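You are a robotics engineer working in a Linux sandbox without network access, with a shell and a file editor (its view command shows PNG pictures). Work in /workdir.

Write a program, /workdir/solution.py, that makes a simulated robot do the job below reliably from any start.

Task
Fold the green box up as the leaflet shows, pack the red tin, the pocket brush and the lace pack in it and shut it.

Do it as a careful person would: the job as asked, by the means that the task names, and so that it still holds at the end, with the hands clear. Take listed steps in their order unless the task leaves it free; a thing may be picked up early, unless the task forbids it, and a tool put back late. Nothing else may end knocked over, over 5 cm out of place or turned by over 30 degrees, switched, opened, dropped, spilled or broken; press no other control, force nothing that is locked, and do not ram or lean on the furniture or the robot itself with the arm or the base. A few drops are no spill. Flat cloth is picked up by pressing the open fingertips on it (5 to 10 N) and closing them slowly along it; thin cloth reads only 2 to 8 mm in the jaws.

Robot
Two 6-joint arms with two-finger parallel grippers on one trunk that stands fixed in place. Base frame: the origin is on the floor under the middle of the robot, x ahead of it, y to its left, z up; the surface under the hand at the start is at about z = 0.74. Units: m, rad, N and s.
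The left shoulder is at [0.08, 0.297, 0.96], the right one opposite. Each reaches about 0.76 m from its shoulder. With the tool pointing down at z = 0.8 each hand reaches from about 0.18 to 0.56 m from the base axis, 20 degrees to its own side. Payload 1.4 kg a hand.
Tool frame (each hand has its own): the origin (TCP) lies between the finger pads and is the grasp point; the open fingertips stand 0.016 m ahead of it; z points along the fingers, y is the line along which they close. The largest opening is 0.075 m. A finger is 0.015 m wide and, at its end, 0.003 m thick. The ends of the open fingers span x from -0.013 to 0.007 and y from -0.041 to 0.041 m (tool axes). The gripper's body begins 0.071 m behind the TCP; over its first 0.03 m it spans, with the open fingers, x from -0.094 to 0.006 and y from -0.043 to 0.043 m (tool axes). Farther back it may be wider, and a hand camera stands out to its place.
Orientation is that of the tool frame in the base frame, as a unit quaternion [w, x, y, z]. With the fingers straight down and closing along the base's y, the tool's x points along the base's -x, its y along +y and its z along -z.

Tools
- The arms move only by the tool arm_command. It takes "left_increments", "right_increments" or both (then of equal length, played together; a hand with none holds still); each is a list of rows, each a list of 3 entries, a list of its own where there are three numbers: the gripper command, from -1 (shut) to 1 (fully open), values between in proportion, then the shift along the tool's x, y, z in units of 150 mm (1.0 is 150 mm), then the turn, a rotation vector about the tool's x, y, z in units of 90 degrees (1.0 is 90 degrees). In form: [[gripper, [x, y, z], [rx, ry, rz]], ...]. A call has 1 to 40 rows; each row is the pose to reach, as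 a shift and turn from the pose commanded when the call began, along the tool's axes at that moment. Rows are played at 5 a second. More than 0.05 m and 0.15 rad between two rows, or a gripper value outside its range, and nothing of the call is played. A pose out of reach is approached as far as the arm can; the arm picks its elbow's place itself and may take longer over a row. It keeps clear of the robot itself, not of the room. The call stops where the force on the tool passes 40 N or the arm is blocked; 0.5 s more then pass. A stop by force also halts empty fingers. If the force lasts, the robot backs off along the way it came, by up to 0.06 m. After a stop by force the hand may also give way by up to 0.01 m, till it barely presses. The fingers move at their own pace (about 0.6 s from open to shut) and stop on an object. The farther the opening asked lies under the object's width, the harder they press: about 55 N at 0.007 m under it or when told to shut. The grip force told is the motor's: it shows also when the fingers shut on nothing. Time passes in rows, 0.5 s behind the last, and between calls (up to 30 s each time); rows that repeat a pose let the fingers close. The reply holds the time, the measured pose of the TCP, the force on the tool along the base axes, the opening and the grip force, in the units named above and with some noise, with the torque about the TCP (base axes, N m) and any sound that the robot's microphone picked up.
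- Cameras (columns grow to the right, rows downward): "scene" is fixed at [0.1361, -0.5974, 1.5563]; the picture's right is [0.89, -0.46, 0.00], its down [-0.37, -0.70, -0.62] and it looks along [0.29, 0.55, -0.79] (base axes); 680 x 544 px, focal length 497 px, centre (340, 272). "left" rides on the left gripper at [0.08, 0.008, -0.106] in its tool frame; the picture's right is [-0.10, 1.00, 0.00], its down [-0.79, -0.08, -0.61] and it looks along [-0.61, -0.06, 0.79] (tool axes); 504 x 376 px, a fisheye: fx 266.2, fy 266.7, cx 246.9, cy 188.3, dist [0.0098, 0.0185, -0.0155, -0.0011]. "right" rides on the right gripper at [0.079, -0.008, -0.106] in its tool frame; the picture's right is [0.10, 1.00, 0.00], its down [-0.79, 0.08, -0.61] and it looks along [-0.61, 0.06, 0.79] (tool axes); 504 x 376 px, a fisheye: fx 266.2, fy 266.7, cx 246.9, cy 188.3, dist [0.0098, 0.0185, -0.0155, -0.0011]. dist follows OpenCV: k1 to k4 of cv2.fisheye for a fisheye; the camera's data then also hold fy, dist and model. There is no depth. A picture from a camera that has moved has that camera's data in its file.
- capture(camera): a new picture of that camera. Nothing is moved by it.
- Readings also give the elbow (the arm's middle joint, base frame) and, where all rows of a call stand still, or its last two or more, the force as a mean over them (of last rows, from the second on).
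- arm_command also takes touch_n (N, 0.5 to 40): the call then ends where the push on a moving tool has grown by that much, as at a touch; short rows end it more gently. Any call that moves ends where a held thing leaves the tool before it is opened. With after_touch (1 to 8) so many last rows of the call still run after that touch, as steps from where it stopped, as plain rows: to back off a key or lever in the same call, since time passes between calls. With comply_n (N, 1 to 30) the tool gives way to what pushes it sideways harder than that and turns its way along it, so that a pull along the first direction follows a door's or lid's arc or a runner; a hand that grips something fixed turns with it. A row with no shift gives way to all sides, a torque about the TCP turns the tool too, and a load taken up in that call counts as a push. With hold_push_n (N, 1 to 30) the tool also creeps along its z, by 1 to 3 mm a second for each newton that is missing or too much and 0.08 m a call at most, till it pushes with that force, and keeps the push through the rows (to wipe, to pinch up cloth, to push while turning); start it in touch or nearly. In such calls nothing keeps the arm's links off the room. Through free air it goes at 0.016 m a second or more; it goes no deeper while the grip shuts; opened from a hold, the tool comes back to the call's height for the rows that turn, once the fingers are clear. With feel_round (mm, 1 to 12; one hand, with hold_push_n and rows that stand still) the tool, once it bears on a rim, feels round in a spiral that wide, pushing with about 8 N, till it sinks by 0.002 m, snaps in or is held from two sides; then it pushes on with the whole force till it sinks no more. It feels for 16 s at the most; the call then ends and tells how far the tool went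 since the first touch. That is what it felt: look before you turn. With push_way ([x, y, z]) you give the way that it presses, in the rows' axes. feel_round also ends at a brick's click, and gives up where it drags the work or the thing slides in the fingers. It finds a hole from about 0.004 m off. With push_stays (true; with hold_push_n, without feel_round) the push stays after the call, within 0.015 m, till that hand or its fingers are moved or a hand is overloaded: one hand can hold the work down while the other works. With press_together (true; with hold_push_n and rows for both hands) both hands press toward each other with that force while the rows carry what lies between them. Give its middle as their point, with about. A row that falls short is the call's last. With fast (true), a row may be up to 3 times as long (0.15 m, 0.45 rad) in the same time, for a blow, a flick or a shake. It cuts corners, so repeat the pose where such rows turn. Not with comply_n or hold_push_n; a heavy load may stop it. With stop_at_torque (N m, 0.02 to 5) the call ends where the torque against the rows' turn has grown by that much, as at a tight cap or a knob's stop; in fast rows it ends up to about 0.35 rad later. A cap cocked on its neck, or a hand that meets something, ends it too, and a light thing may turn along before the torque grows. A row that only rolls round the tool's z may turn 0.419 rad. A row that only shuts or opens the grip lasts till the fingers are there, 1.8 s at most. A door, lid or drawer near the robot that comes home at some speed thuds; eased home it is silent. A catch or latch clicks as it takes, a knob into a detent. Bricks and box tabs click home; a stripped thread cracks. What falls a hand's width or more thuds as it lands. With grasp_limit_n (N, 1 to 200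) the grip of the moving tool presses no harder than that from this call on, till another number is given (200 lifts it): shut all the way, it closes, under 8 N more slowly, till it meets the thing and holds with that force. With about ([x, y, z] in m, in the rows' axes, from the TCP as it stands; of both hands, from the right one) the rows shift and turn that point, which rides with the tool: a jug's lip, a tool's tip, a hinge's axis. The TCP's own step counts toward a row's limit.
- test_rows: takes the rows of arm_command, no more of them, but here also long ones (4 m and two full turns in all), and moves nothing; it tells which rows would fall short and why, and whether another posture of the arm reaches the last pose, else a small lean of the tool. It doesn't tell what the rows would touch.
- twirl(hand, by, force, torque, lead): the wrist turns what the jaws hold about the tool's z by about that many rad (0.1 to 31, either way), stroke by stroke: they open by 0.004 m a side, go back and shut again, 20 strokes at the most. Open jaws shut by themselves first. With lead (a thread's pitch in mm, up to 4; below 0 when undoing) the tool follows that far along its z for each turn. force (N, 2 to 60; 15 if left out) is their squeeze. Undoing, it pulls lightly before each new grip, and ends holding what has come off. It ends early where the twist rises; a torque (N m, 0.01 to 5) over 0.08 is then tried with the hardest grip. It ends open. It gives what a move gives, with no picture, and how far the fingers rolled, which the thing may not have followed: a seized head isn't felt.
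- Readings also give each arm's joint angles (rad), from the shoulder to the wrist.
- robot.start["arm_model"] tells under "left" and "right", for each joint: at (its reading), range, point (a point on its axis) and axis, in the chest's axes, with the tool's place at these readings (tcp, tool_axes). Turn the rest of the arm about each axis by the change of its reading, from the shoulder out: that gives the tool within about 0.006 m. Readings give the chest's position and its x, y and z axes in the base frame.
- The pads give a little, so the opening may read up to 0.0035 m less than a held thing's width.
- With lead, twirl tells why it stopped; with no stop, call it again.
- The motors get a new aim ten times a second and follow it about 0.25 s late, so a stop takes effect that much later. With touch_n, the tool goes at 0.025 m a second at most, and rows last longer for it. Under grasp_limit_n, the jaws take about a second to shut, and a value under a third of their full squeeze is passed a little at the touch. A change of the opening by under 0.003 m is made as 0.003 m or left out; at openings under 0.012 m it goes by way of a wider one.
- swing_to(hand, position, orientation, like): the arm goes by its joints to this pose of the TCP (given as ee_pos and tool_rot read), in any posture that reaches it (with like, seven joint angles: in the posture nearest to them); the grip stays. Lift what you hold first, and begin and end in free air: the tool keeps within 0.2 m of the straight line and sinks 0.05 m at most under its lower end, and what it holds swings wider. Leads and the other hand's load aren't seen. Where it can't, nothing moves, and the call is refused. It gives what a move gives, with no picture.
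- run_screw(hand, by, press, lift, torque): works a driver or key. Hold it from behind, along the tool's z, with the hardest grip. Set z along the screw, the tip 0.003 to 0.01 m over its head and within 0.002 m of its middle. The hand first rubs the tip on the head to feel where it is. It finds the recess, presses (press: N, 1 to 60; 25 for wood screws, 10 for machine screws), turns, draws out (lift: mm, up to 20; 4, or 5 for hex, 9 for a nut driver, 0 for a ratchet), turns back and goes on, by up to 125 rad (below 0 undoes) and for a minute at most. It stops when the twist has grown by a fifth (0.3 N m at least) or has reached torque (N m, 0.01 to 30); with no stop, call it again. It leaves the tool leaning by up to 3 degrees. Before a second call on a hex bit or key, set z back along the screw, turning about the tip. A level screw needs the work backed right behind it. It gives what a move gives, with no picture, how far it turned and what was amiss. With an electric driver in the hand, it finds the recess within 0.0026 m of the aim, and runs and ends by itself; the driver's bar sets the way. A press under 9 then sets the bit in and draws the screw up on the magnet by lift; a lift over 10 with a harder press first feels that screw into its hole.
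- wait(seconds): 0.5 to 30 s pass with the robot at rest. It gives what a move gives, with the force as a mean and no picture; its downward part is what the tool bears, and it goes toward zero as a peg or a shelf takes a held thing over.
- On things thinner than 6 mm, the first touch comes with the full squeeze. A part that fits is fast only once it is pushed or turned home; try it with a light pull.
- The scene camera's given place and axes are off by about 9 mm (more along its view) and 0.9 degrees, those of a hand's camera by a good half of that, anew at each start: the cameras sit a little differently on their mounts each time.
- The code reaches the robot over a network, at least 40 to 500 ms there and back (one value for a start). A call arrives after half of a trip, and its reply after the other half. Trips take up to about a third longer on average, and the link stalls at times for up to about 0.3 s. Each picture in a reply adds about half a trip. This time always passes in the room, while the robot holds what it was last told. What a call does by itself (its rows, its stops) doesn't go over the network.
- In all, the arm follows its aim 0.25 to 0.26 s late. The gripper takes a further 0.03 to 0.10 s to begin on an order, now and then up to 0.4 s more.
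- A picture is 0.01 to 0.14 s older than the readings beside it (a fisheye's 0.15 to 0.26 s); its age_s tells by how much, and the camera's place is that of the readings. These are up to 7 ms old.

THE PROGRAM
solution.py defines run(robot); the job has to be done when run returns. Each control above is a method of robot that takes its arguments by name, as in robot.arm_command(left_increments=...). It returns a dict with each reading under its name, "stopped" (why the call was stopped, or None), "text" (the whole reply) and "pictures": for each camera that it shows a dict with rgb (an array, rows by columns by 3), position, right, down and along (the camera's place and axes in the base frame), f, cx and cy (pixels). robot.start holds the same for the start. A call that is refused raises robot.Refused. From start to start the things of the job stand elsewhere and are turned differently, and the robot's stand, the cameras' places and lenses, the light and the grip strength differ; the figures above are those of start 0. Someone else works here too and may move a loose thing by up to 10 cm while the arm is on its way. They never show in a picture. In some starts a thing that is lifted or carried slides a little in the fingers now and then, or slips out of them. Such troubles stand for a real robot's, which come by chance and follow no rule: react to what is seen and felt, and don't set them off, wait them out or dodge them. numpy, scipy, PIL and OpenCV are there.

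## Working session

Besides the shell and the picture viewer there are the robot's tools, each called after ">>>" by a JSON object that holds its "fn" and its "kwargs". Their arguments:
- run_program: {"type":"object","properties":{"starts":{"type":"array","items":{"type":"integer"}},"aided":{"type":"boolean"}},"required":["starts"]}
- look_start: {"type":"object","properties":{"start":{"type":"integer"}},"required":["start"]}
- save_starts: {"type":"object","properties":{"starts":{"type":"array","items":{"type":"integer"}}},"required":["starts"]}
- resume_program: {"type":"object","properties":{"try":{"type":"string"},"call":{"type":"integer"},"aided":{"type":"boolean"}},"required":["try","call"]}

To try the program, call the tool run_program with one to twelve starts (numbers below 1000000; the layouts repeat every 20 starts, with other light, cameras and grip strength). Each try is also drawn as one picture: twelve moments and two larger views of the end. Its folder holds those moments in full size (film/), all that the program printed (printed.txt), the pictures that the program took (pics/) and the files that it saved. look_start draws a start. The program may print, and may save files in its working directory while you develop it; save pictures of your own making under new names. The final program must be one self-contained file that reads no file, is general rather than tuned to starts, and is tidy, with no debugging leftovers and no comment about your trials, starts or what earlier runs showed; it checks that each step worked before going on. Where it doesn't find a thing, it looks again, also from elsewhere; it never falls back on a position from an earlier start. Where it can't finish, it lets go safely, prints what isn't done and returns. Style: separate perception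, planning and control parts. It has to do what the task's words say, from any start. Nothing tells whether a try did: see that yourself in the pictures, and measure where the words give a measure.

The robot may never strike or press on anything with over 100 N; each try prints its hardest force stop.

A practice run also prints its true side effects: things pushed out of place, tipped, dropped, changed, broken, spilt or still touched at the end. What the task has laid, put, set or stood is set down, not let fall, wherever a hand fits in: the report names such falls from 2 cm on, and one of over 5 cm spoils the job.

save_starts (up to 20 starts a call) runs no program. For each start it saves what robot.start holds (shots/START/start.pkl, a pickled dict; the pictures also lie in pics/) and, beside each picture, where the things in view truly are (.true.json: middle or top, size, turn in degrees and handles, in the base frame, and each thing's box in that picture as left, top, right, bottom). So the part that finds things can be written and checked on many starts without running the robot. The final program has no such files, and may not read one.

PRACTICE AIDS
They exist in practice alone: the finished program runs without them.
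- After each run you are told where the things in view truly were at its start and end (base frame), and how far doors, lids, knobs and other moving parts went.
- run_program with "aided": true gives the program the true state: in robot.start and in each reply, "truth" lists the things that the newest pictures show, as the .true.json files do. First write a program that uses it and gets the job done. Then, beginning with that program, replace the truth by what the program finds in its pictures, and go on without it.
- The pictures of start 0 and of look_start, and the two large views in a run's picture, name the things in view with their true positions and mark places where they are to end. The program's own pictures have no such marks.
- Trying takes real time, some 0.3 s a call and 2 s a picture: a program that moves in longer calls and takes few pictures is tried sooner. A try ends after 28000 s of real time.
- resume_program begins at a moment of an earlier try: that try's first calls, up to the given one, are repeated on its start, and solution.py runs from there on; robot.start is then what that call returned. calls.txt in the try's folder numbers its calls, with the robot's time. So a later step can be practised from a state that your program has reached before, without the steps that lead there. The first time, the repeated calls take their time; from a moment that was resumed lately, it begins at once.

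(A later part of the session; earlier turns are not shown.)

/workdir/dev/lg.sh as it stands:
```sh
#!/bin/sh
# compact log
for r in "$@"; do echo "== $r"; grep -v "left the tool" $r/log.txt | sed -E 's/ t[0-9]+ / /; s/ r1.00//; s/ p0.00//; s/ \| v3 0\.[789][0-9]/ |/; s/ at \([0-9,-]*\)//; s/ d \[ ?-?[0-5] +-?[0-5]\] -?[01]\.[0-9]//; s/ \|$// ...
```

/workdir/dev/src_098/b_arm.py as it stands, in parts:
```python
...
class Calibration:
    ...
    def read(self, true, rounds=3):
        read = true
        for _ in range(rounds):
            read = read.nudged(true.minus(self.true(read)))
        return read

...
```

View /tmp/m.png

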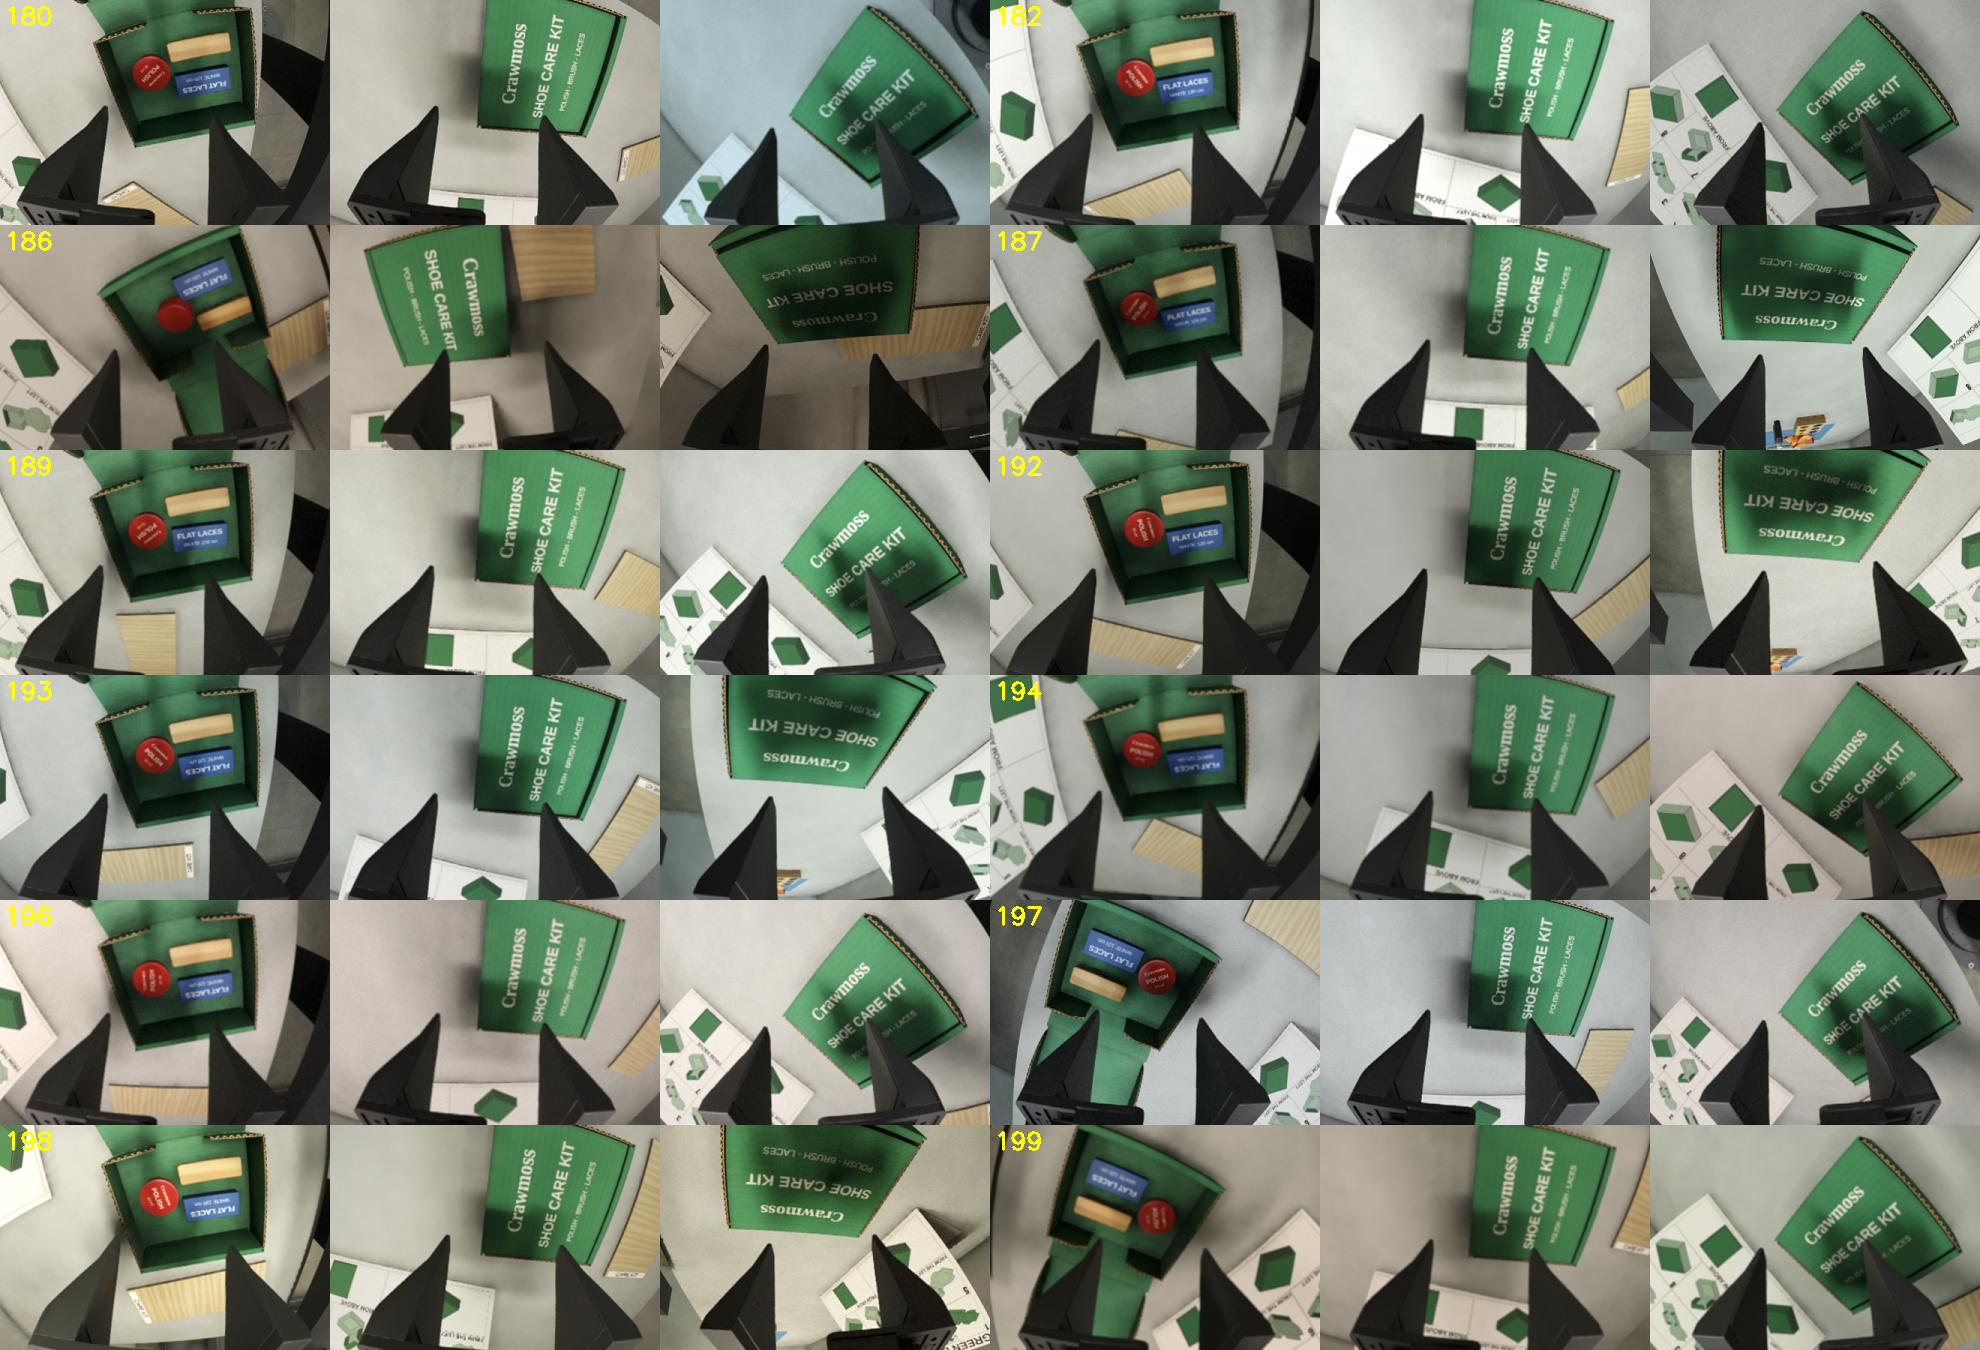

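```bash
cd /workdir; tail -4 runs/098_start180/log.txt | cut -c1-160; sed -n 900,916p runs/098_start180/calls.txt | cut -c1-100; sh dev/lg.sh runs/098_start199 runs/098_start186 | cut -c1-2600; cat src/*.py | awk 'length>125' | wc -l;  cat src/*.py | awk 'length>120' | wc -l; cat src/*.py > /tmp/s.py; python3 -m pyflakes /tmp/s.py
```

```text
  ! 910 arm_command stopped in row 11 (right hand): the force on the tool passed its limit at 40 N (the readings are from after the stop); the commanded pose is
  stopped right stopped in row 11 (right hand): the forc [0. 0. 0.]
932 t1969 o87 shut r r1.00 p0.31#49 pin ~3 ~3: ba86 li94 fl90 be+90 w+90 w-90 | v5 0.79 at (378,-127,187) d [-1  9] 0.7
933 DONE shut t1970 fr90 ri94 in85 ba88 li94 fl85 s+90 fe+90 be+90 w+95 s-90 fe-90 be-90 w-93
900 1912.4 s arm_command
901 1913.2 s arm_command
902 1914.0 s arm_command
903 1914.8 s arm_command
904 1915.8 s arm_command
905 1916.8 s arm_command
906 1917.8 s arm_command
907 1918.8 s arm_command
908 1921.7 s arm_command
909 1924.7 s arm_command
910 1927.7 s arm_command
911 1930.3 s arm_command
912 1931.4 s wait
913 1931.5 s capture
914 1931.7 s capture
915 1936.6 s arm_command
916 1937.4 s swing_to
== runs/098_start199
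survey 13 box (316,-152,194) off [ 3.2  9.4 -0.   0.   0.   1.4] board (296,140,93) leaflet (593,-168,356);49 DONE survey ;71 o3 pry r#0: s-22;90 o5 swing r p0.08#1: s-76;106 o7 drag r r0.86 p0.16#16: ;122 o9 drag r p0.09#0: ;143 o11 pry r r0.56#0: s+25;159 o13 drag r p0.10#15:  TRUE s+23 | d [ 6 -2] 1.0;178 o15 swing r r0.82 p0.30#14: s+82 fe+-2;212 o17 press r#0: s+94 fe+-32 be+-20 TRUE be+-32 | v5 0.93;230 o19 swing r#15: s-81 TRUE be+-32;257 o21 press r#9: s-95 fe--35 be--36 TRUE be+-32;258 DONE raise_sides s+93 fe+-32 be+-32 s-94 fe--35 be--36;274 o23 drag r p0.03#75: s-90 TRUE be+-32;298 o26 ear r#9 pin: be+90;314 o28 drag r#75: ;338 o31 ear r r0.86#15 pin: be-91;354 o33 drag r p0.01#75: s-90;378 o36 ear r#0 pin: fe+89;394 o38 drag r p0.06#76: ;410 o40 drag r p0.07#61: ;434 o43 ear r r0.75#0 pin: fe-89;435 DONE turn_ears s+92 fe+89 be+89 s-90 fe-89 be-89;456 o45 pry r r0.80 p0.45#2: in11;472 o47 drag r#60:  | d [1 6] 0.3;493 o49 pry r r0.87 p0.44#21: in23;509 o51 drag r#75: ;  ! 573 heard: click, click;595 o54 roll l r0.51 p0.23#6 pin ~3: fr89 ri92 in90 fe+90 TRUE ri81 in98 | v5 0.90 d [ 1 -8] -0.3;619 o56 seat r#0: ri95 | v5 0.90;620 DONE roll_front fr90 ri94 in85 s+91 fe+90 be+88 s-91 fe-90 be-89;636 o58 drag l p0.20#19:  | d [7 7] -0.2;658 o60 pry r#45: fl26 TRUE fl24;677 o62 swing r#15: fl74;698 o64 pry r r0.61 p0.44#15: ;714 o66 drag r#0: ;735 o68 pry r r0.70 p0.05#6: w+25;754 o70 swing r#0: w+75;770 o72 fold r#0: w+97;791 o74 pry r#45 ~3: w-23;810 o76 swing r#0: w-75;827 o78 fold r p0.05#20: w-96;828 DONE crease_lid fr90 ri94 in85 fl72 s+91 fe+90 be+88 w+95 s-90 fe-90 be-88 w-96;854 o81 lift r p0.10#18 pin: ba18 li-2 fl75;888 o84 raise r p0.10#18 pin: ba40 li0 fl72 w-98 | v4 0.74;889 DONE raise_back fr90 ri94 in85 ba40 fl73 s+91 fe+90 be+89 w+95 s-90 fe-90 be-89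 w-96;900 o85 goods red tin [  22.3 -242.8   17. ] 0;  transfer pick left 0.84 (0, 0, 8);  item drift 5;919 o88 goods red tin [-47.9   4.6   9. ] 0;924 o89 goods pocket brush [ 103.6 -235.4   18.5] 0;  transfer pick left 0.84 (180, 0, -8);  item drift 1;942 o92 goods pocket brush [26.7 30.  10.5] 0;947 o93 goods lace pack [ 183.1 -225.7   16.5] 0;  transfer pick right 0.49 (0, -24, 8);  item drift None;958 o95 goods lace pack [ 102.  -225.5   16.5] 0;  transfer pick left 0.68 (180, -24, 8);  item drift 3;976 o98 goods lace pack [ 26.5 -20.    8.5] 0;977 DONE pack fr90 ri94 in85 ba40 fl73 s+91 fe+90 be+89 w+95 s-90 fe-90 be-89 w-96;991 o100 drag r#0 ~MOVED: w+98 w-100 | v3 0.63;1007 o102 drag r#0: ;1070 o105 shut r p0.31#49 pin ~4 ~4: ba86 li90 fl91 be+90 w+90 be-90 w-90 | v5 0.81;1071 
== runs/098_start186
survey 13 box (382,-191,356) off [-11.7   0.5   0.    0.    0.   -0.3] board (316,260,84) leaflet (586,-144,356);49 DONE survey ;71 o3 pry r#0: s+17;90 o5 swing r#60: s+82;106 o7 drag r p0.05#0: ;127 o9 pry r r0.87 p0.05#48: s-17;143 o11 drag r p0.05#0: ;164 o13 swing l r0.99 p0.30#26: s-83 be--1;193 o15 press r#0: s-90 fe--17 be--18;222 o17 press l r0.76 p0.18#7: s+88 fe+-13 be+-13;223 DONE raise_sides s+88 fe+-13 be+-13 s-89 fe--17 be--18;247 o20 ear r r0.65#0 pin ~3: be+90;271 o23 ear r#0 pin ~4: be-90;287 o25 drag r p0.01#75: ;312 o28 ear r r0.76#15 pin: fe+90;336 o31 ear r#9 pin: fe-90;337 DONE turn_ears s+87 fe+89 be+89 s-90 fe-89 be-89;358 o33 pry r r0.90 p0.45#47 ~3: in14;379 o35 pry r r0.88 p0.45#47 ~3: in18;  ! 444 heard: click, click;467 o38 roll r r0.82#7 pin ~3: fr89 ri95 in90 s+89 TRUE ri80 in100 | v5 0.93;492 o40 seat r#0: ri98 in88 fe+85 TRUE ri86 | v5 0.93;493 DONE roll_front fr90 ri86 in93 s+89 fe+90 be+89 s-90 fe-90 be-88;510 o42 drag r#0: ;532 o44 pry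 l p0.05#3: fl22;551 o46 swing l r0.96 p0.06#1 ~3: fl73;569 o48 drag r r0.97#0: ;592 o50 pry l r0.67 p0.05#3: w+22;611 o52 swing l p0.13#12: w+75;627 o54 fold l#0: w+95;648 o56 pry l#45: w-26 TRUE w-24;667 o58 swing l p0.07#31: w-70;683 o60 fold l r0.98#18: w-97;684 DONE crease_lid fr90 ri86 in93 fl72 s+90 fe+90 be+88 w+94 s-90 fe-90 be-88 w-95;709 o63 lift l p0.40#42 pin ~3: ba11 fl63 be-88 TRUE ba13 fl72;733 o66 lift l p0.40#42 pin ~4: ba12 fl53 TRUE ba16 fl63;750 o68 drag r p0.18#47:  TRUE fl63 | d [-14 -12] 6.7;766 o70 drag r#90:  TRUE fl63;797 o73 raise l p0.10#6 pin ~5: ba41 li0 fl63;798 DONE raise_back fr90 ri86 in93 ba41 fl63 s+91 fe+90 be+89 w+94 s-90 fe-90 be-89 w-95;808 o74 goods red tin [-252.5  338.4   17. ] 0;  transfer pick left 0.76 (30, 12, 8);  item drift 8;829 o77 goods red tin [47.   6.3  9. ] 0;834 o78 goods pocket brush [-170.1  338.6   18.5] 0;  transfer pick left 0.68 (180, -24, 8);  item drift 7;852 o81 goods pocket brush [-29.8  37.5  10.5] 0;857 o82 goods lace pack [-90.9 330.5  16.5] 0;  transfer pick left 0.84 (180, -24, 0);  item drift 2;875 o85 goods lace pack [-29.1 -20.    8.5] 0;876 DONE pack fr90 ri86 in93 ba39 fl63 s+91 fe+90 be+89 w+94 s-90 fe-90 be-89 w-94;892 o87 drag r p0.12#150: ba37 w+98 | d [-11  -1] 1.2;909 o89 drag l#105 ~4: ba36 w+100 w-94 TRUE w+94;971 o92 shut l p0.31#24 pin ~4: ba86 li91 fl90 be+90 w+90 be-90 w-90 | v5 0.81 d [-3  6] 0.1;972 DONE shut fr90 ri90 in89 ba88 li90 fl89 s+91 fe+90 be+90 w+94 s-90 fe-90 be-90 w-88;
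13
56
python3.13: No module named pyflakes
```

```bash
cd /workdir; cat src/a_geometry.py | head -30; cat src/e_planning.py
```

```text
"""Folds a flat green mailer box, packs a tin, a brush and a lace pack in it, and shuts it.

Perception fits a hinged model of the box to the pictures, planning chooses among the ways to make each fold, and
control plays the chosen strokes on the soft arms. The job looks at the box after every stroke before it goes on.
"""

import contextlib
import copy
import functools
import itertools
import math
import re

import cv2
import numpy as np
from scipy.optimize import least_squares

MM = 0.001
UP = np.array([0.0, 0.0, 1.0])
HANDS = ("left", "right")


class Failure(Exception):
    """A step could not be completed."""


# =============================================================================
# Geometry
# =============================================================================

# =============================================================================
# Planning: waypoints, free space and ways through it
# =============================================================================

TIP, TIP_CORNERS = (0, 0, 16), (-5.5, 6.5)
DOWN = axes_zx(-UP, (-1, 0, 0))
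HAND_CAMERA, SIGHT_LINE = np.array([0.08, 0.0, -0.106]), unit([-0.37, 0.0, 0.93])
TABLE_BEGINS = 0.25
ASIDE = {"left": Pose((0.22, 0.46, 0.99), turn(UP, 40) @ DOWN), "right": Pose((0.17, -0.53, 0.99), turn(UP, -55) @ DOWN)}


class Way:
    """A waypoint: a true tool pose, the opening, the wrench that the tool exerts and the folds that it has made there."""

    def __init__(self, pose, opening, wrench=None, folds=None):
        self.pose, self.opening, self.folds = pose, opening, folds
        self.wrench = np.zeros(6) if wrench is None else wrench

    def pushing(self, force, at=TIP):
        """The same waypoint with a force exerted at a point of the tool (mm)."""
        force = np.asarray(force, float)
        return Way(self.pose, self.opening, self.wrench + np.r_[force, cross(self.pose.R @ at * MM, force)], self.folds)

    def folding(self, folds):
        return Way(self.pose, self.opening, self.wrench, folds)

    def moved(self, shift):
        return Way(shift @ self.pose, self.opening, (self.wrench.reshape(2, 3) @ shift.R.T).ravel(), self.folds)

    def backed(self, distance):
        """The waypoint some mm back along the fingers."""
        return Way(self.pose.shifted(-self.pose.R[:, 2] * distance * MM), self.opening, None, self.folds)

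    def raised(self, height):
        return Way(self.pose.shifted(UP * height * MM), self.opening, None, self.folds)


def place(R, point, opening, at=TIP):
    """The waypoint that puts a point of the tool (mm) on a point of the room, with an opening in mm."""
    return Way(Pose(np.asarray(point) - R @ at * MM, R), opening * MM)


class Stroke:
    """Waypoints played at a speed in mm a row, and a pause after them.

    A firm stroke may use so many N to keep its path. From a carrying stroke on, the jaws stay shut until the next stroke.
    A stroke has failed unless it ends `within` so many mm of its goal; the hand then backs out by the `retreat`.
    """

    def __init__(self, ways, speed=10, hold=0.0, firm=0.0, within=np.inf, retreat=(), until_click=False, carrying=False,
                 **options):
        self.ways, self.speed, self.hold, self.firm, self.within, self.retreat = ways, speed, hold, firm, within, retreat
        self.until_click, self.carrying, self.options = until_click, carrying, options

    def moved(self, shift):
        stroke = copy.copy(self)
        stroke.ways, stroke.retreat = ([way.moved(shift) for way in ways] for ways in (self.ways, self.retreat))
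        return stroke


class Option:
    """One way to do something, whose strokes are worked out only when asked for."""

    def __init__(self, penalty, make, *arguments, pins=None, outcome=None):
        self.penalty, self.make, self.arguments, self.pins, self.outcome = penalty, make, arguments, pins, outcome

    def strokes(self):
        return self.make(*self.arguments)


class Pins:
    """Options for steadying the box with the other hand, `during` some strokes that bring it to `folds`."""

    def __init__(self, options, touched, folds=None, during=slice(None), need=9.0):
        self.options, self.touched, self.folds, self.during, self.need = options, touched, folds or {}, during, need


class Action:
    """All the options for one step, what the fingers may touch in it, and the folds that it should leave."""

    def __init__(self, name, options, touched, outcome=None, hands=HANDS):
        self.name, self.options, self.touched, self.outcome, self.hands = name, options, touched, outcome or {}, hands


class Plan:
    """The chosen option, with the hand that does it and the other hand's pin."""

    def __init__(self, action, hand, option, pin, rating):
        self.action, self.hand, self.option, self.strokes, self.pin = action, hand, option, option.strokes, pin
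        self.rating, self.worth, self.outcome = rating, rating - option.penalty, option.outcome or action.outcome


class Slab:
    """A cuboid to keep clear of."""

    def __init__(self, pose, size):
        self.pose, self.half = pose, np.array(size) / 2

    def distance(self, points):
        outside = abs((points - self.pose.p) @ self.pose.R) - self.half
        return np.linalg.norm(np.maximum(outside, 0), axis=-1) + np.minimum(outside.max(-1), 0)


ROBOT_PLATE = Slab(Pose((-0.025, 0, 0.775)), (0.35, 0.8, 0.2))
ROBOT_POST = Slab(Pose((0, 0, 1.3)), (0.08, 0.08, 0.8))


def other(hand):
    return HANDS[1 - HANDS.index(hand)]


def nearer_hand(point):
    return min(HANDS, key=lambda hand: np.linalg.norm(point - ARM_BASE[hand]))


def parking(hand, eye):
    """A pose at the robot's side in which an arm hides little of the table from a camera."""
    rays = np.array([unit(spot - eye) for spot in grid((0.25, 0.56), (-0.45, 0.2), 0.03, TABLE_Z).reshape(-1, 3)])
    poses = {more: Pose.hinge(ARM_BASE[hand], UP * math.copysign(math.radians(more), ARM_BASE[hand][1])) @ ASIDE[hand]
             for more in (0, 15, 30, 45)}

    def cost(more):
        centres, radii = arm_balls(hand, poses[more], MAX_GAP)
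        hidden = np.linalg.norm(np.cross(centres - eye, rays[:, None]), axis=-1) < radii + 0.015
        return hidden.any(1).mean() + more / 300

    return poses[min(poses, key=cost)]


class Planner:
    """Judges and finds moves among the box, the other things on the table and the robot itself."""

    def __init__(self, arms):
        self.arms, self.slabs = arms, {}
        self.box, self.frames = None, []

    def set_box(self, box, *or_else):
        """Sets the box to plan for, and other states that it may be in and that are to be kept clear of too."""
        self.box, self.frames = box, [named for state in (box, *or_else) for named in state.frames().items()]

    def clearance(self, hand, way, touched=None):
        """The least gap to things in the room; the fingers may meet the table and what is `touched`."""
        centres, radii = arm_balls(hand, way.pose, way.opening)
        skip = 0 if touched is None else FINGER_COUNT
        gaps = centres[:, 2] - TABLE_Z
        gaps[:skip] = np.inf
        for name, frame in self.box.folded(way.folds).frames().items() if way.folds else self.frames:
            local = (centres - frame.p) @ frame.R
            gap = np.hypot(np.maximum(PANELS[name].beyond(local[:, :2]), 0), local[:, 2]) - CARD / 2
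            if skip and (name in touched or frame.R[2, 2] > 0.995 and frame.p[2] < TABLE_Z + 2 * CARD):
                gap[:skip] = np.inf
            gaps = np.minimum(gaps, gap)
        for name, slab in self.slabs.items():
            first = skip if skip and name in touched else 0
            gaps[first:] = np.minimum(gaps[first:], slab.distance(centres[first:]))
        return float((gaps - radii).min())

    def self_clearance(self, hand, command, opening, partner):
        """What is left of the gap that the robot keeps between a commanded hand and the rest of itself."""
        centres, radii = arm_balls(hand, command, opening)
        gaps = np.minimum(ROBOT_PLATE.distance(centres), ROBOT_POST.distance(centres)) - 0.01
        gaps[-4:] = np.inf
        gaps[:-11] = np.minimum(gaps[:-11], np.linalg.norm(centres[:-11, None] - centres[-5:], axis=-1).min(1) - 0.06)
        if partner is not None:
            others, sizes = partner
            gaps = np.minimum(gaps, (np.linalg.norm(centres[:, None] - others, axis=-1) - sizes).min(1) - 0.015)
        return float((gaps - radii).min())

    def balls(self, hand, *ways):
        """The balls of an arm as the other arm has to keep clear of them, both where it is and where it is told to be."""
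        poses = [(way.pose, way) for way in ways if way.wrench.any()] + [(self.arms.command(hand, way), way) for way in ways]
        centres, radii = map(np.array, zip(*[arm_balls(hand, pose, way.opening) for pose, way in poses]))
        radii[:, WRIST_BALLS] += 0.016
        return centres.reshape(-1, 3), radii.ravel()

    def rate(self, hand, strokes, touched=(), partner=None, floor=-np.inf, shift=None):
        """How comfortable a move is: 1 is ample, below 0 cannot be done. `partner` is the other arm's balls."""
        ways = [way for stroke in strokes for way in stroke.ways]
        ways = [stroke.ways[-1] for stroke in strokes][::-1] + ways[::max(1, len(ways) // 8)]
        rating, rolls, commands = 1.0, [], []
        for k, way in enumerate(ways):
            ways[k] = way.moved(shift) if shift else way
            if Posture(hand, ways[k].pose).margin < -0.25:
                return -1.0
            commands.append(self.arms.command(hand, ways[k], 1))
            posture = Posture(hand, commands[-1])
            rolls.append(posture.joints[5])
            rating = min(rating, (posture.margin - 0.03) / 0.25)
            if rating <= floor:
                return rating
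        if np.abs(np.diff(rolls[len(strokes):])).max(initial=0) > 2.0:
            return -1.0
        for way, command in zip(ways, commands):
            for pose in (command, way.pose) if partner else (command,):
                rating = min(rating, self.self_clearance(hand, pose, way.opening, partner) / 0.012)
            rating = min(rating, self.clearance(hand, way, touched) / 0.012) if rating > floor else rating
            if rating <= floor:
                break
        return rating

    def with_box(self, box):
        planner = copy.copy(self)
        planner.set_box(box)
        return planner

    def plan(self, action, least=0.0, pose=None, enough=np.inf):
        """The best way to do an action, or None; with `pose`, as if the box stood there."""
        planner, shift = self, None
        if pose:
            planner, shift = self.with_box(Box(pose, self.box.angles)), pose @ self.box.pose.inverse()
        best, worth = None, -np.inf
        for option in sorted(action.options, key=lambda option: option.penalty):
            for hand in action.hands:
                floor = max(worth + option.penalty, least)
                if floor >= 1 or best and best.rating >= enough:
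                    return best
                rating, pin = planner.rate(hand, option.strokes, action.touched, None, floor, shift), None
                if rating > floor and option.pins:
                    steady, pin = planner.beside(hand, option, floor, shift)
                    rating = min(rating, steady) if pin else rating - option.pins.need
                if rating > floor:
                    best, worth = Plan(action, hand, option, pin, rating), rating - option.penalty
        return best

    def beside(self, hand, option, floor, shift):
        """The best pin for the other hand that stays clear of a move, with its rating."""
        pins = option.pins
        ways = [way for stroke in option.strokes[pins.during] for way in stroke.ways]
        ways = ways[::max(1, len(ways) // 5)] + [stroke.ways[-1] for stroke in option.strokes[pins.during]]
        partner = self.balls(hand, *[way.moved(shift) if shift else way for way in ways])
        planner, best, worth = self.with_box(self.box.folded(pins.folds)), (0.0, None), -np.inf
        for pin in sorted(pins.options, key=lambda option: option.penalty):
            if max(worth + pin.penalty, floor) >= 1:
                break
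            least = max(worth + pin.penalty, floor)
            rating = planner.rate(other(hand), pin.strokes[1:2], pins.touched, partner, least, shift)
            if rating > least and self.rate(other(hand), pin.strokes[:1], pins.touched, None, 0.1, shift) > 0.1:
                best, worth = (rating, pin.strokes), rating - pin.penalty
        return best

    def elbow_room(self, pose):
        """The least gap between the card and what else stands about, were the box at a pose."""
        frames = Box(pose, self.box.angles).frames()
        points = np.vstack([frame(EDGES[name][0][::3]) for name, frame in frames.items()])
        return min(slab.distance(points).min() for slab in [ROBOT_PLATE, *self.slabs.values()])

    def places(self, station):
        """Places on the table to which the box can slide freely, those nearest to a station first."""
        def remoteness(place):
            return np.linalg.norm(place * [0.0015, 0.001, 0.003])

        here = self.box.pose
        on_lid = self.box.angles["front"] > 60 and self.box.angles["back"] < 10
        corners = np.array([[x, y, 0] for x in (-88, 88) for y in (-82, 240 if on_lid else 82)]) * MM
        wanted = min(0.008, self.elbow_room(here) - 0.003)
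        changes = np.array(list(itertools.product(range(-45, 76, 15), range(-400, 401, 20), range(-40, 41, 8))), float)
        for dx, dy, yaw in sorted(changes, key=remoteness):
            pose = station.nudged(np.array([dx * MM, dy * MM, 0, 0, 0, math.radians(yaw)]))
            if (-0.38 < pose.p[1] < 0.3 and pose(corners)[:, 0].min() > TABLE_BEGINS and self.elbow_room(pose) > 0.01
                    and all(self.elbow_room(here.towards(pose, share)) > wanted for share in (0.2, 0.4, 0.6, 0.8))):
                yield pose

    def viewpoint(self, hand, target, bearing, lean=0.0, pitch=0.0, distance=0.29):
        """A waypoint from which a hand's camera, facing a bearing, sees a point clear of the fingers; or None."""
        heading = bearing_of(target - ARM_BASE[hand])
        for farther, more in itertools.product((0, 0.06, 0.12), (0, 8, 16, 24, 36, 48)):
            R = (turn(UP, heading) @ turn((1, 0, 0), lean) @ turn((0, 1, 0), -pitch - more)
                 @ turn(UP, np.clip(wrap(bearing - heading), -100, 100)) @ DOWN)
            way = Way(Pose(target - R @ (HAND_CAMERA + (distance + farther) * SIGHT_LINE), R), MAX_GAP)
            if self.rate(hand, [Stroke([way])], floor=0.6) > 0.6 and self.clearance(hand, way) > 0.03:
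                return way
        return None

    def lifted(self, hand, way, height):
        """A reachable waypoint about `height` above another."""
        inward = unit((ARM_BASE[hand] - way.pose.p) * [1, 1, 0])
        for pull in np.arange(0, 0.2, 0.02):
            pose = way.pose.shifted(UP * height + inward * pull)
            if Posture(hand, self.arms.calibration[hand].read(pose, 1)).margin > 0.05:
                return Way(pose, way.opening)
        return way

    def sweep(self, hand, start, goal):
        """Waypoints along which the joints turn evenly."""
        arm = self.arms.calibration[hand]
        first, last = (Posture(hand, arm.read(way.pose)).joints for way in (start, goal))
        count = math.ceil(max(np.max(abs(last - first) * [1.6, 1.6, 1.3, 1, 1, 1]) / 0.115, 1))
        return [Way(arm.true(forward(hand, first + (last - first) * share)),
                    start.opening + (goal.opening - start.opening) * share)
                for share in np.arange(1, count) / count] + [goal]

    def transit(self, hand, goal, margin=0.015):
        """A free way from where a hand is to a waypoint, lifted as high as that takes."""
        start = Way(self.arms.way[hand].pose, self.arms.way[hand].opening)
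        partner = self.balls(other(hand), self.arms.way[other(hand)])

        def room(way):
            return min(self.clearance(hand, way),
                       self.self_clearance(hand, self.arms.command(hand, way, 1), way.opening, partner) + 0.01)

        wanted = min(margin, room(start) - 0.002, room(goal) - 0.002)
        best = (-np.inf, None)
        for level in (None, 0.86, 0.9, 0.95, 1.0, 1.06):
            stops = [start, goal]
            if level:
                stops[1:1] = [self.lifted(hand, way, level - way.pose.p[2]) for way in stops if way.pose.p[2] < level]
            path = [way for a, b in zip(stops, stops[1:]) for way in self.sweep(hand, a, b)]
            gap = min(map(room, path))
            if gap >= wanted:
                return path
            best = max(best, (gap, path), key=lambda found: found[0])
        return best[1]
```

```bash
cd /workdir; awk 'length>120{print FILENAME":"FNR":"$0}' src/*.py | sed 's/^src\/\(.\)_[a-z]*\.py/\1/'; python3 - <<'E'
import ast,re,collections
s=open('/tmp/s.py').read(); t=ast.parse(s)
names=[n.name for n in ast.walk(t) if isinstance(n,(ast.FunctionDef,ast.ClassDef))]+[x.id for n in t.body if isinstance(n,ast.Assign) for x in ast.walk(n) if isinstance(x,ast.Name) and isinstance(x.ctx,ast.Store)]
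c=collections.Counter(re.findall(r'\w+',s))
print('unused',[n for n in set(names) if c[n]<2 and not n.startswith('__')])
print([m for m in 'contextlib copy functools itertools math re cv2 least_squares'.split() if c[m]<2])
E
```

```text
b:79:                         [1, 5.5, -12, 6], [-14, 5.5, -12, 6], [-28, 5.5, -12, 6], [-2, 10, -28, 10], [-22, 10, -28, 10],
b:105:    MEAN = np.r_[np.radians([0, -0.1, 0.2, 0, 0, 0]), np.radians([0.045, 0.06, 0.61, 1.5]), np.radians([0, -0.8]), np.zeros(6)]
b:106:    SPREAD = np.r_[np.radians([1.3, 0.45, 0.45, 2.4, 1.8, 2.0]), np.radians([0.015, 0.04, 0.08, 0.3]), np.radians([0.25, 0.35]),
b:116:        return self.lean @ posture.turned(read, self.values[:6] + np.r_[0, self.values[6:10], 0] * posture.gravity_torques())
d:134:            parts.append((np.full(len(xyz), k), rim, xyz, frame(rim), frame(xyz), CUT[name] * facing * CARD * view.focal[0],
d:252:    within, without = (np.vstack([frame(EDGES[name][0][::3] + EDGES[name][1][::3] * out) for name, frame in frames.items()])
d:262:        best = max(best, (scores.max(), (turned @ pose).shifted(shifts[scores.argmax(), 0])), key=lambda found: found[0])
d:274:        aside = box.pose.inverse()(view.pose.p + rays * ((TABLE_Z + 0.03 - view.pose.p[2]) / np.minimum(rays[:, 2:], -1e-3)))
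d:298:    rests = [shading.cast({key: frame for key, frame in box.frames().items() if key not in moved}) for shading in shadings]
d:377:    offsets = np.stack(np.meshgrid(*[np.fft.fftfreq(size, 1 / (size * cell)) for size in evidence.shape], indexing="ij"), -1)
d:405:    evidence = votes(views, ground, lambda view: np.where(view.green > 0.12, 1.0, np.where(view.bright > 70, -0.6, -0.05)))
d:418:                              lambda points: np.all(abs(points) < BOARD[:2] / 2 - [0, BOARD_LABEL / 2], -1), range(0, 180, 3))
d:433:    """The pose of an item within a quarter metre of a point, or None. What is out of sight is taken to be as `believed`."""
d:457:    """The middle of the leaflet's foot (x into the sheet, z up along it), found by its rows of green figures; or None."""
d:466:    evidence = votes(views, np.array([plane(sheet) for plane in planes]), lambda view: np.where(view.green > 0.04, 1.0, -1.0))
e:9:ASIDE = {"left": Pose((0.22, 0.46, 0.99), turn(UP, 40) @ DOWN), "right": Pose((0.17, -0.53, 0.99), turn(UP, -55) @ DOWN)}
e:13:    """A waypoint: a true tool pose, the opening, the wrench that the tool exerts and the folds that it has made there."""
e:46:    A firm stroke may use so many N to keep its path. From a carrying stroke on, the jaws stay shut until the next stroke.
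e:52:        self.ways, self.speed, self.hold, self.firm, self.within, self.retreat = ways, speed, hold, firm, within, retreat
e:171:        """The balls of an arm as the other arm has to keep clear of them, both where it is and where it is told to be."""
e:172:        poses = [(way.pose, way) for way in ways if way.wrench.any()] + [(self.arms.command(hand, way), way) for way in ways]
f:56:            Stroke([gripping] * 3, 10, hold=0.5, grasp_limit_n=7), Stroke([held(2, 0, 21)] * 3, 10, hold=0.5, grasp_limit_n=16),
f:144:    around, held = stance.way(polar(46, angle) - polar(12, 90 + lean), lean, opening), stance.way(polar(34, 90 + lean), lean, 0)
f:146:    ways = [Way((held.pose.towards(shift @ held.pose, share)).shifted(UP * MM), 0.0) for share in np.arange(count + 1) / count]
f:156:    return [Stroke([around.backed(40), around], 10), Stroke([held] * 3, 4, hold=4.0), Stroke([free, free, free.backed(40)], 12)]
f:160:    """Puts the inner fingertip on the inner wall, `inset` mm from its edge, the outer one `slack` mm off the front wall."""
f:179:    """Raises the front wall by the inner wall's edge, then anew from close by the rim, so that the rim's crease gives."""
f:182:    again = through(on_inner, stance, (32, 0, 20, inset, -30, 10), (60, 2, 22, inset, -30, 15), (90, 5, 25, inset, -30, 26))
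f:186:    return [Stroke([before.raised(35), before]), Stroke(rising, 8, hold=3.0, firm=8), Stroke(rising[-3:3:-2] + [off, anew]),
f:191:    """Sharpens the rim's crease: the lower finger stands the front wall up, then the higher one presses on its ridge."""
f:212:        return stance.way(polar(PANELS["front"].length, up) - polar(11, max(up, 60)) + polar(2 + off, up - 90), -30, 70, 1)
f:315:            Stroke([tucking(61, tuck, 5) for tuck in spaced(flap, 114, 11)[1:]], 5, firm=7, retreat=retreat, settle=1.5),
g:85:    grips = [(tilt, Stance(box.crease(name, up * 8), spin, tilt - up * 90)) for spin in (0, 180) for tilt in both(0, 10, 20)]
g:99:    return Pins(presses(box, [(0, 30, 3), (0, 18, 3)], (-25, -18, -32), both(0, 20), (90, 270), 11), ["base"], during=during)
g:116:    return Action("flatten", [Option(abs(tilt) / 150 - 0.13, flatten_rim, box.crease("front"), tilt, box.angles["front"], pins=pins)
g:132:    return Action("lift", [Option((50 - top) / 40 + abs(tilt) / 150 + abs(along) / 400, lift_lid, box, along, spin, tilt, top,
g:134:                           for top, spin, tilt, along in itertools.product((50, 42), (0, 180), both(0, 15, 30), both(0, 25))],
g:152:    pins = {side: Pins(presses(box, [(side * x, rim, 63) for x in (35, 48)], (70, 64, 76), both(0, 20), (90, 270), 16, 3),
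g:154:    return Action("shut", [Option(abs(tilt) / 150 + abs(along) / 200, shut, Stance(box.crease("back", along), spin, tilt),
g:203:                           for tilt, spin in itertools.product((10, 20, 28, 36, 44, 52), both(0, 90)) if distance > 18 * MM],
g:208:    """`grip` is the item's pose in the tool's frame. The flat goods lie on the robot's side of the box, the tin beyond."""
g:225:    """The worth of the best pair of a pick and a put for an item, the plan for that pick, and the grip that it gives."""
g:229:        taking = planner.plan(Action("pick", [option], action.touched, hands=[hand]), max(best[0] + option.penalty, 0.15))
h:60:                between = Way(begin.pose.towards(way.pose, share), begin.opening + (way.opening - begin.opening) * share,
h:86:                return self.move({hand: [way] for hand, way in idle.items() if way.wrench.any()} | left, speed, **options)
h:104:            effort = self.effort[hand] + 0.8 * Posture(hand, self.read(hand)).stiffness(way.pose(np.array(TIP) * MM)) @ error
i:7:GOODS_SPOTS = [np.array([x, y, TABLE_Z]) for x, y in ((0.5, 0.25), (0.33, 0.35), (0.35, 0.1), (0.6, 0.05), (0.45, -0.4))]
i:96:        spots = sorted((self.box.at(0, y, 0) for y in (-110, 0, 130, 220)), key=lambda spot: np.linalg.norm(spot - base))
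i:100:                seen = self.look_from(hand, spot, bearing_of(spot - base) + roll, lean=lean, pitch=pitch, distance=distance)
i:149:                if fit.sound and (fit.doubt.get(worked[0], 0) < 2 and max(fit.doubt.values(), default=0) < 6 or len(views) > 4):
i:160:        near, far = Fit(views, self.box, 0.004, loose, (12, 8, 5, 3)), Fit(views, self.box, 0.008, loose, (22, 16, 12, 8, 5, 3))
i:163:        if fit.matched > 0.45 * fit.expected - 3 and tool.apart(shift @ tool, 0.05) < (14 if fit.share > 0.8 else 7.5) * MM:
i:207:        slipped = bool(self.arms.play(helper, pin[:2])) and self.arms.pose(helper).apart(pin[1].ways[-1].pose, 0) > 5 * MM
i:319:                self.work("squaring the side", lambda: self.box.angles[name] >= 85, lambda box: square_action(box, name),
i:323:        """Rolls the front wall over the ears. If the rim's crease lags behind the inner wall's, it is sharpened first."""
i:422:        """Sets a held item down in the box, or else back where it lay. Returns False if it is lost or the hand stopped."""
unused ['run']
[]
```

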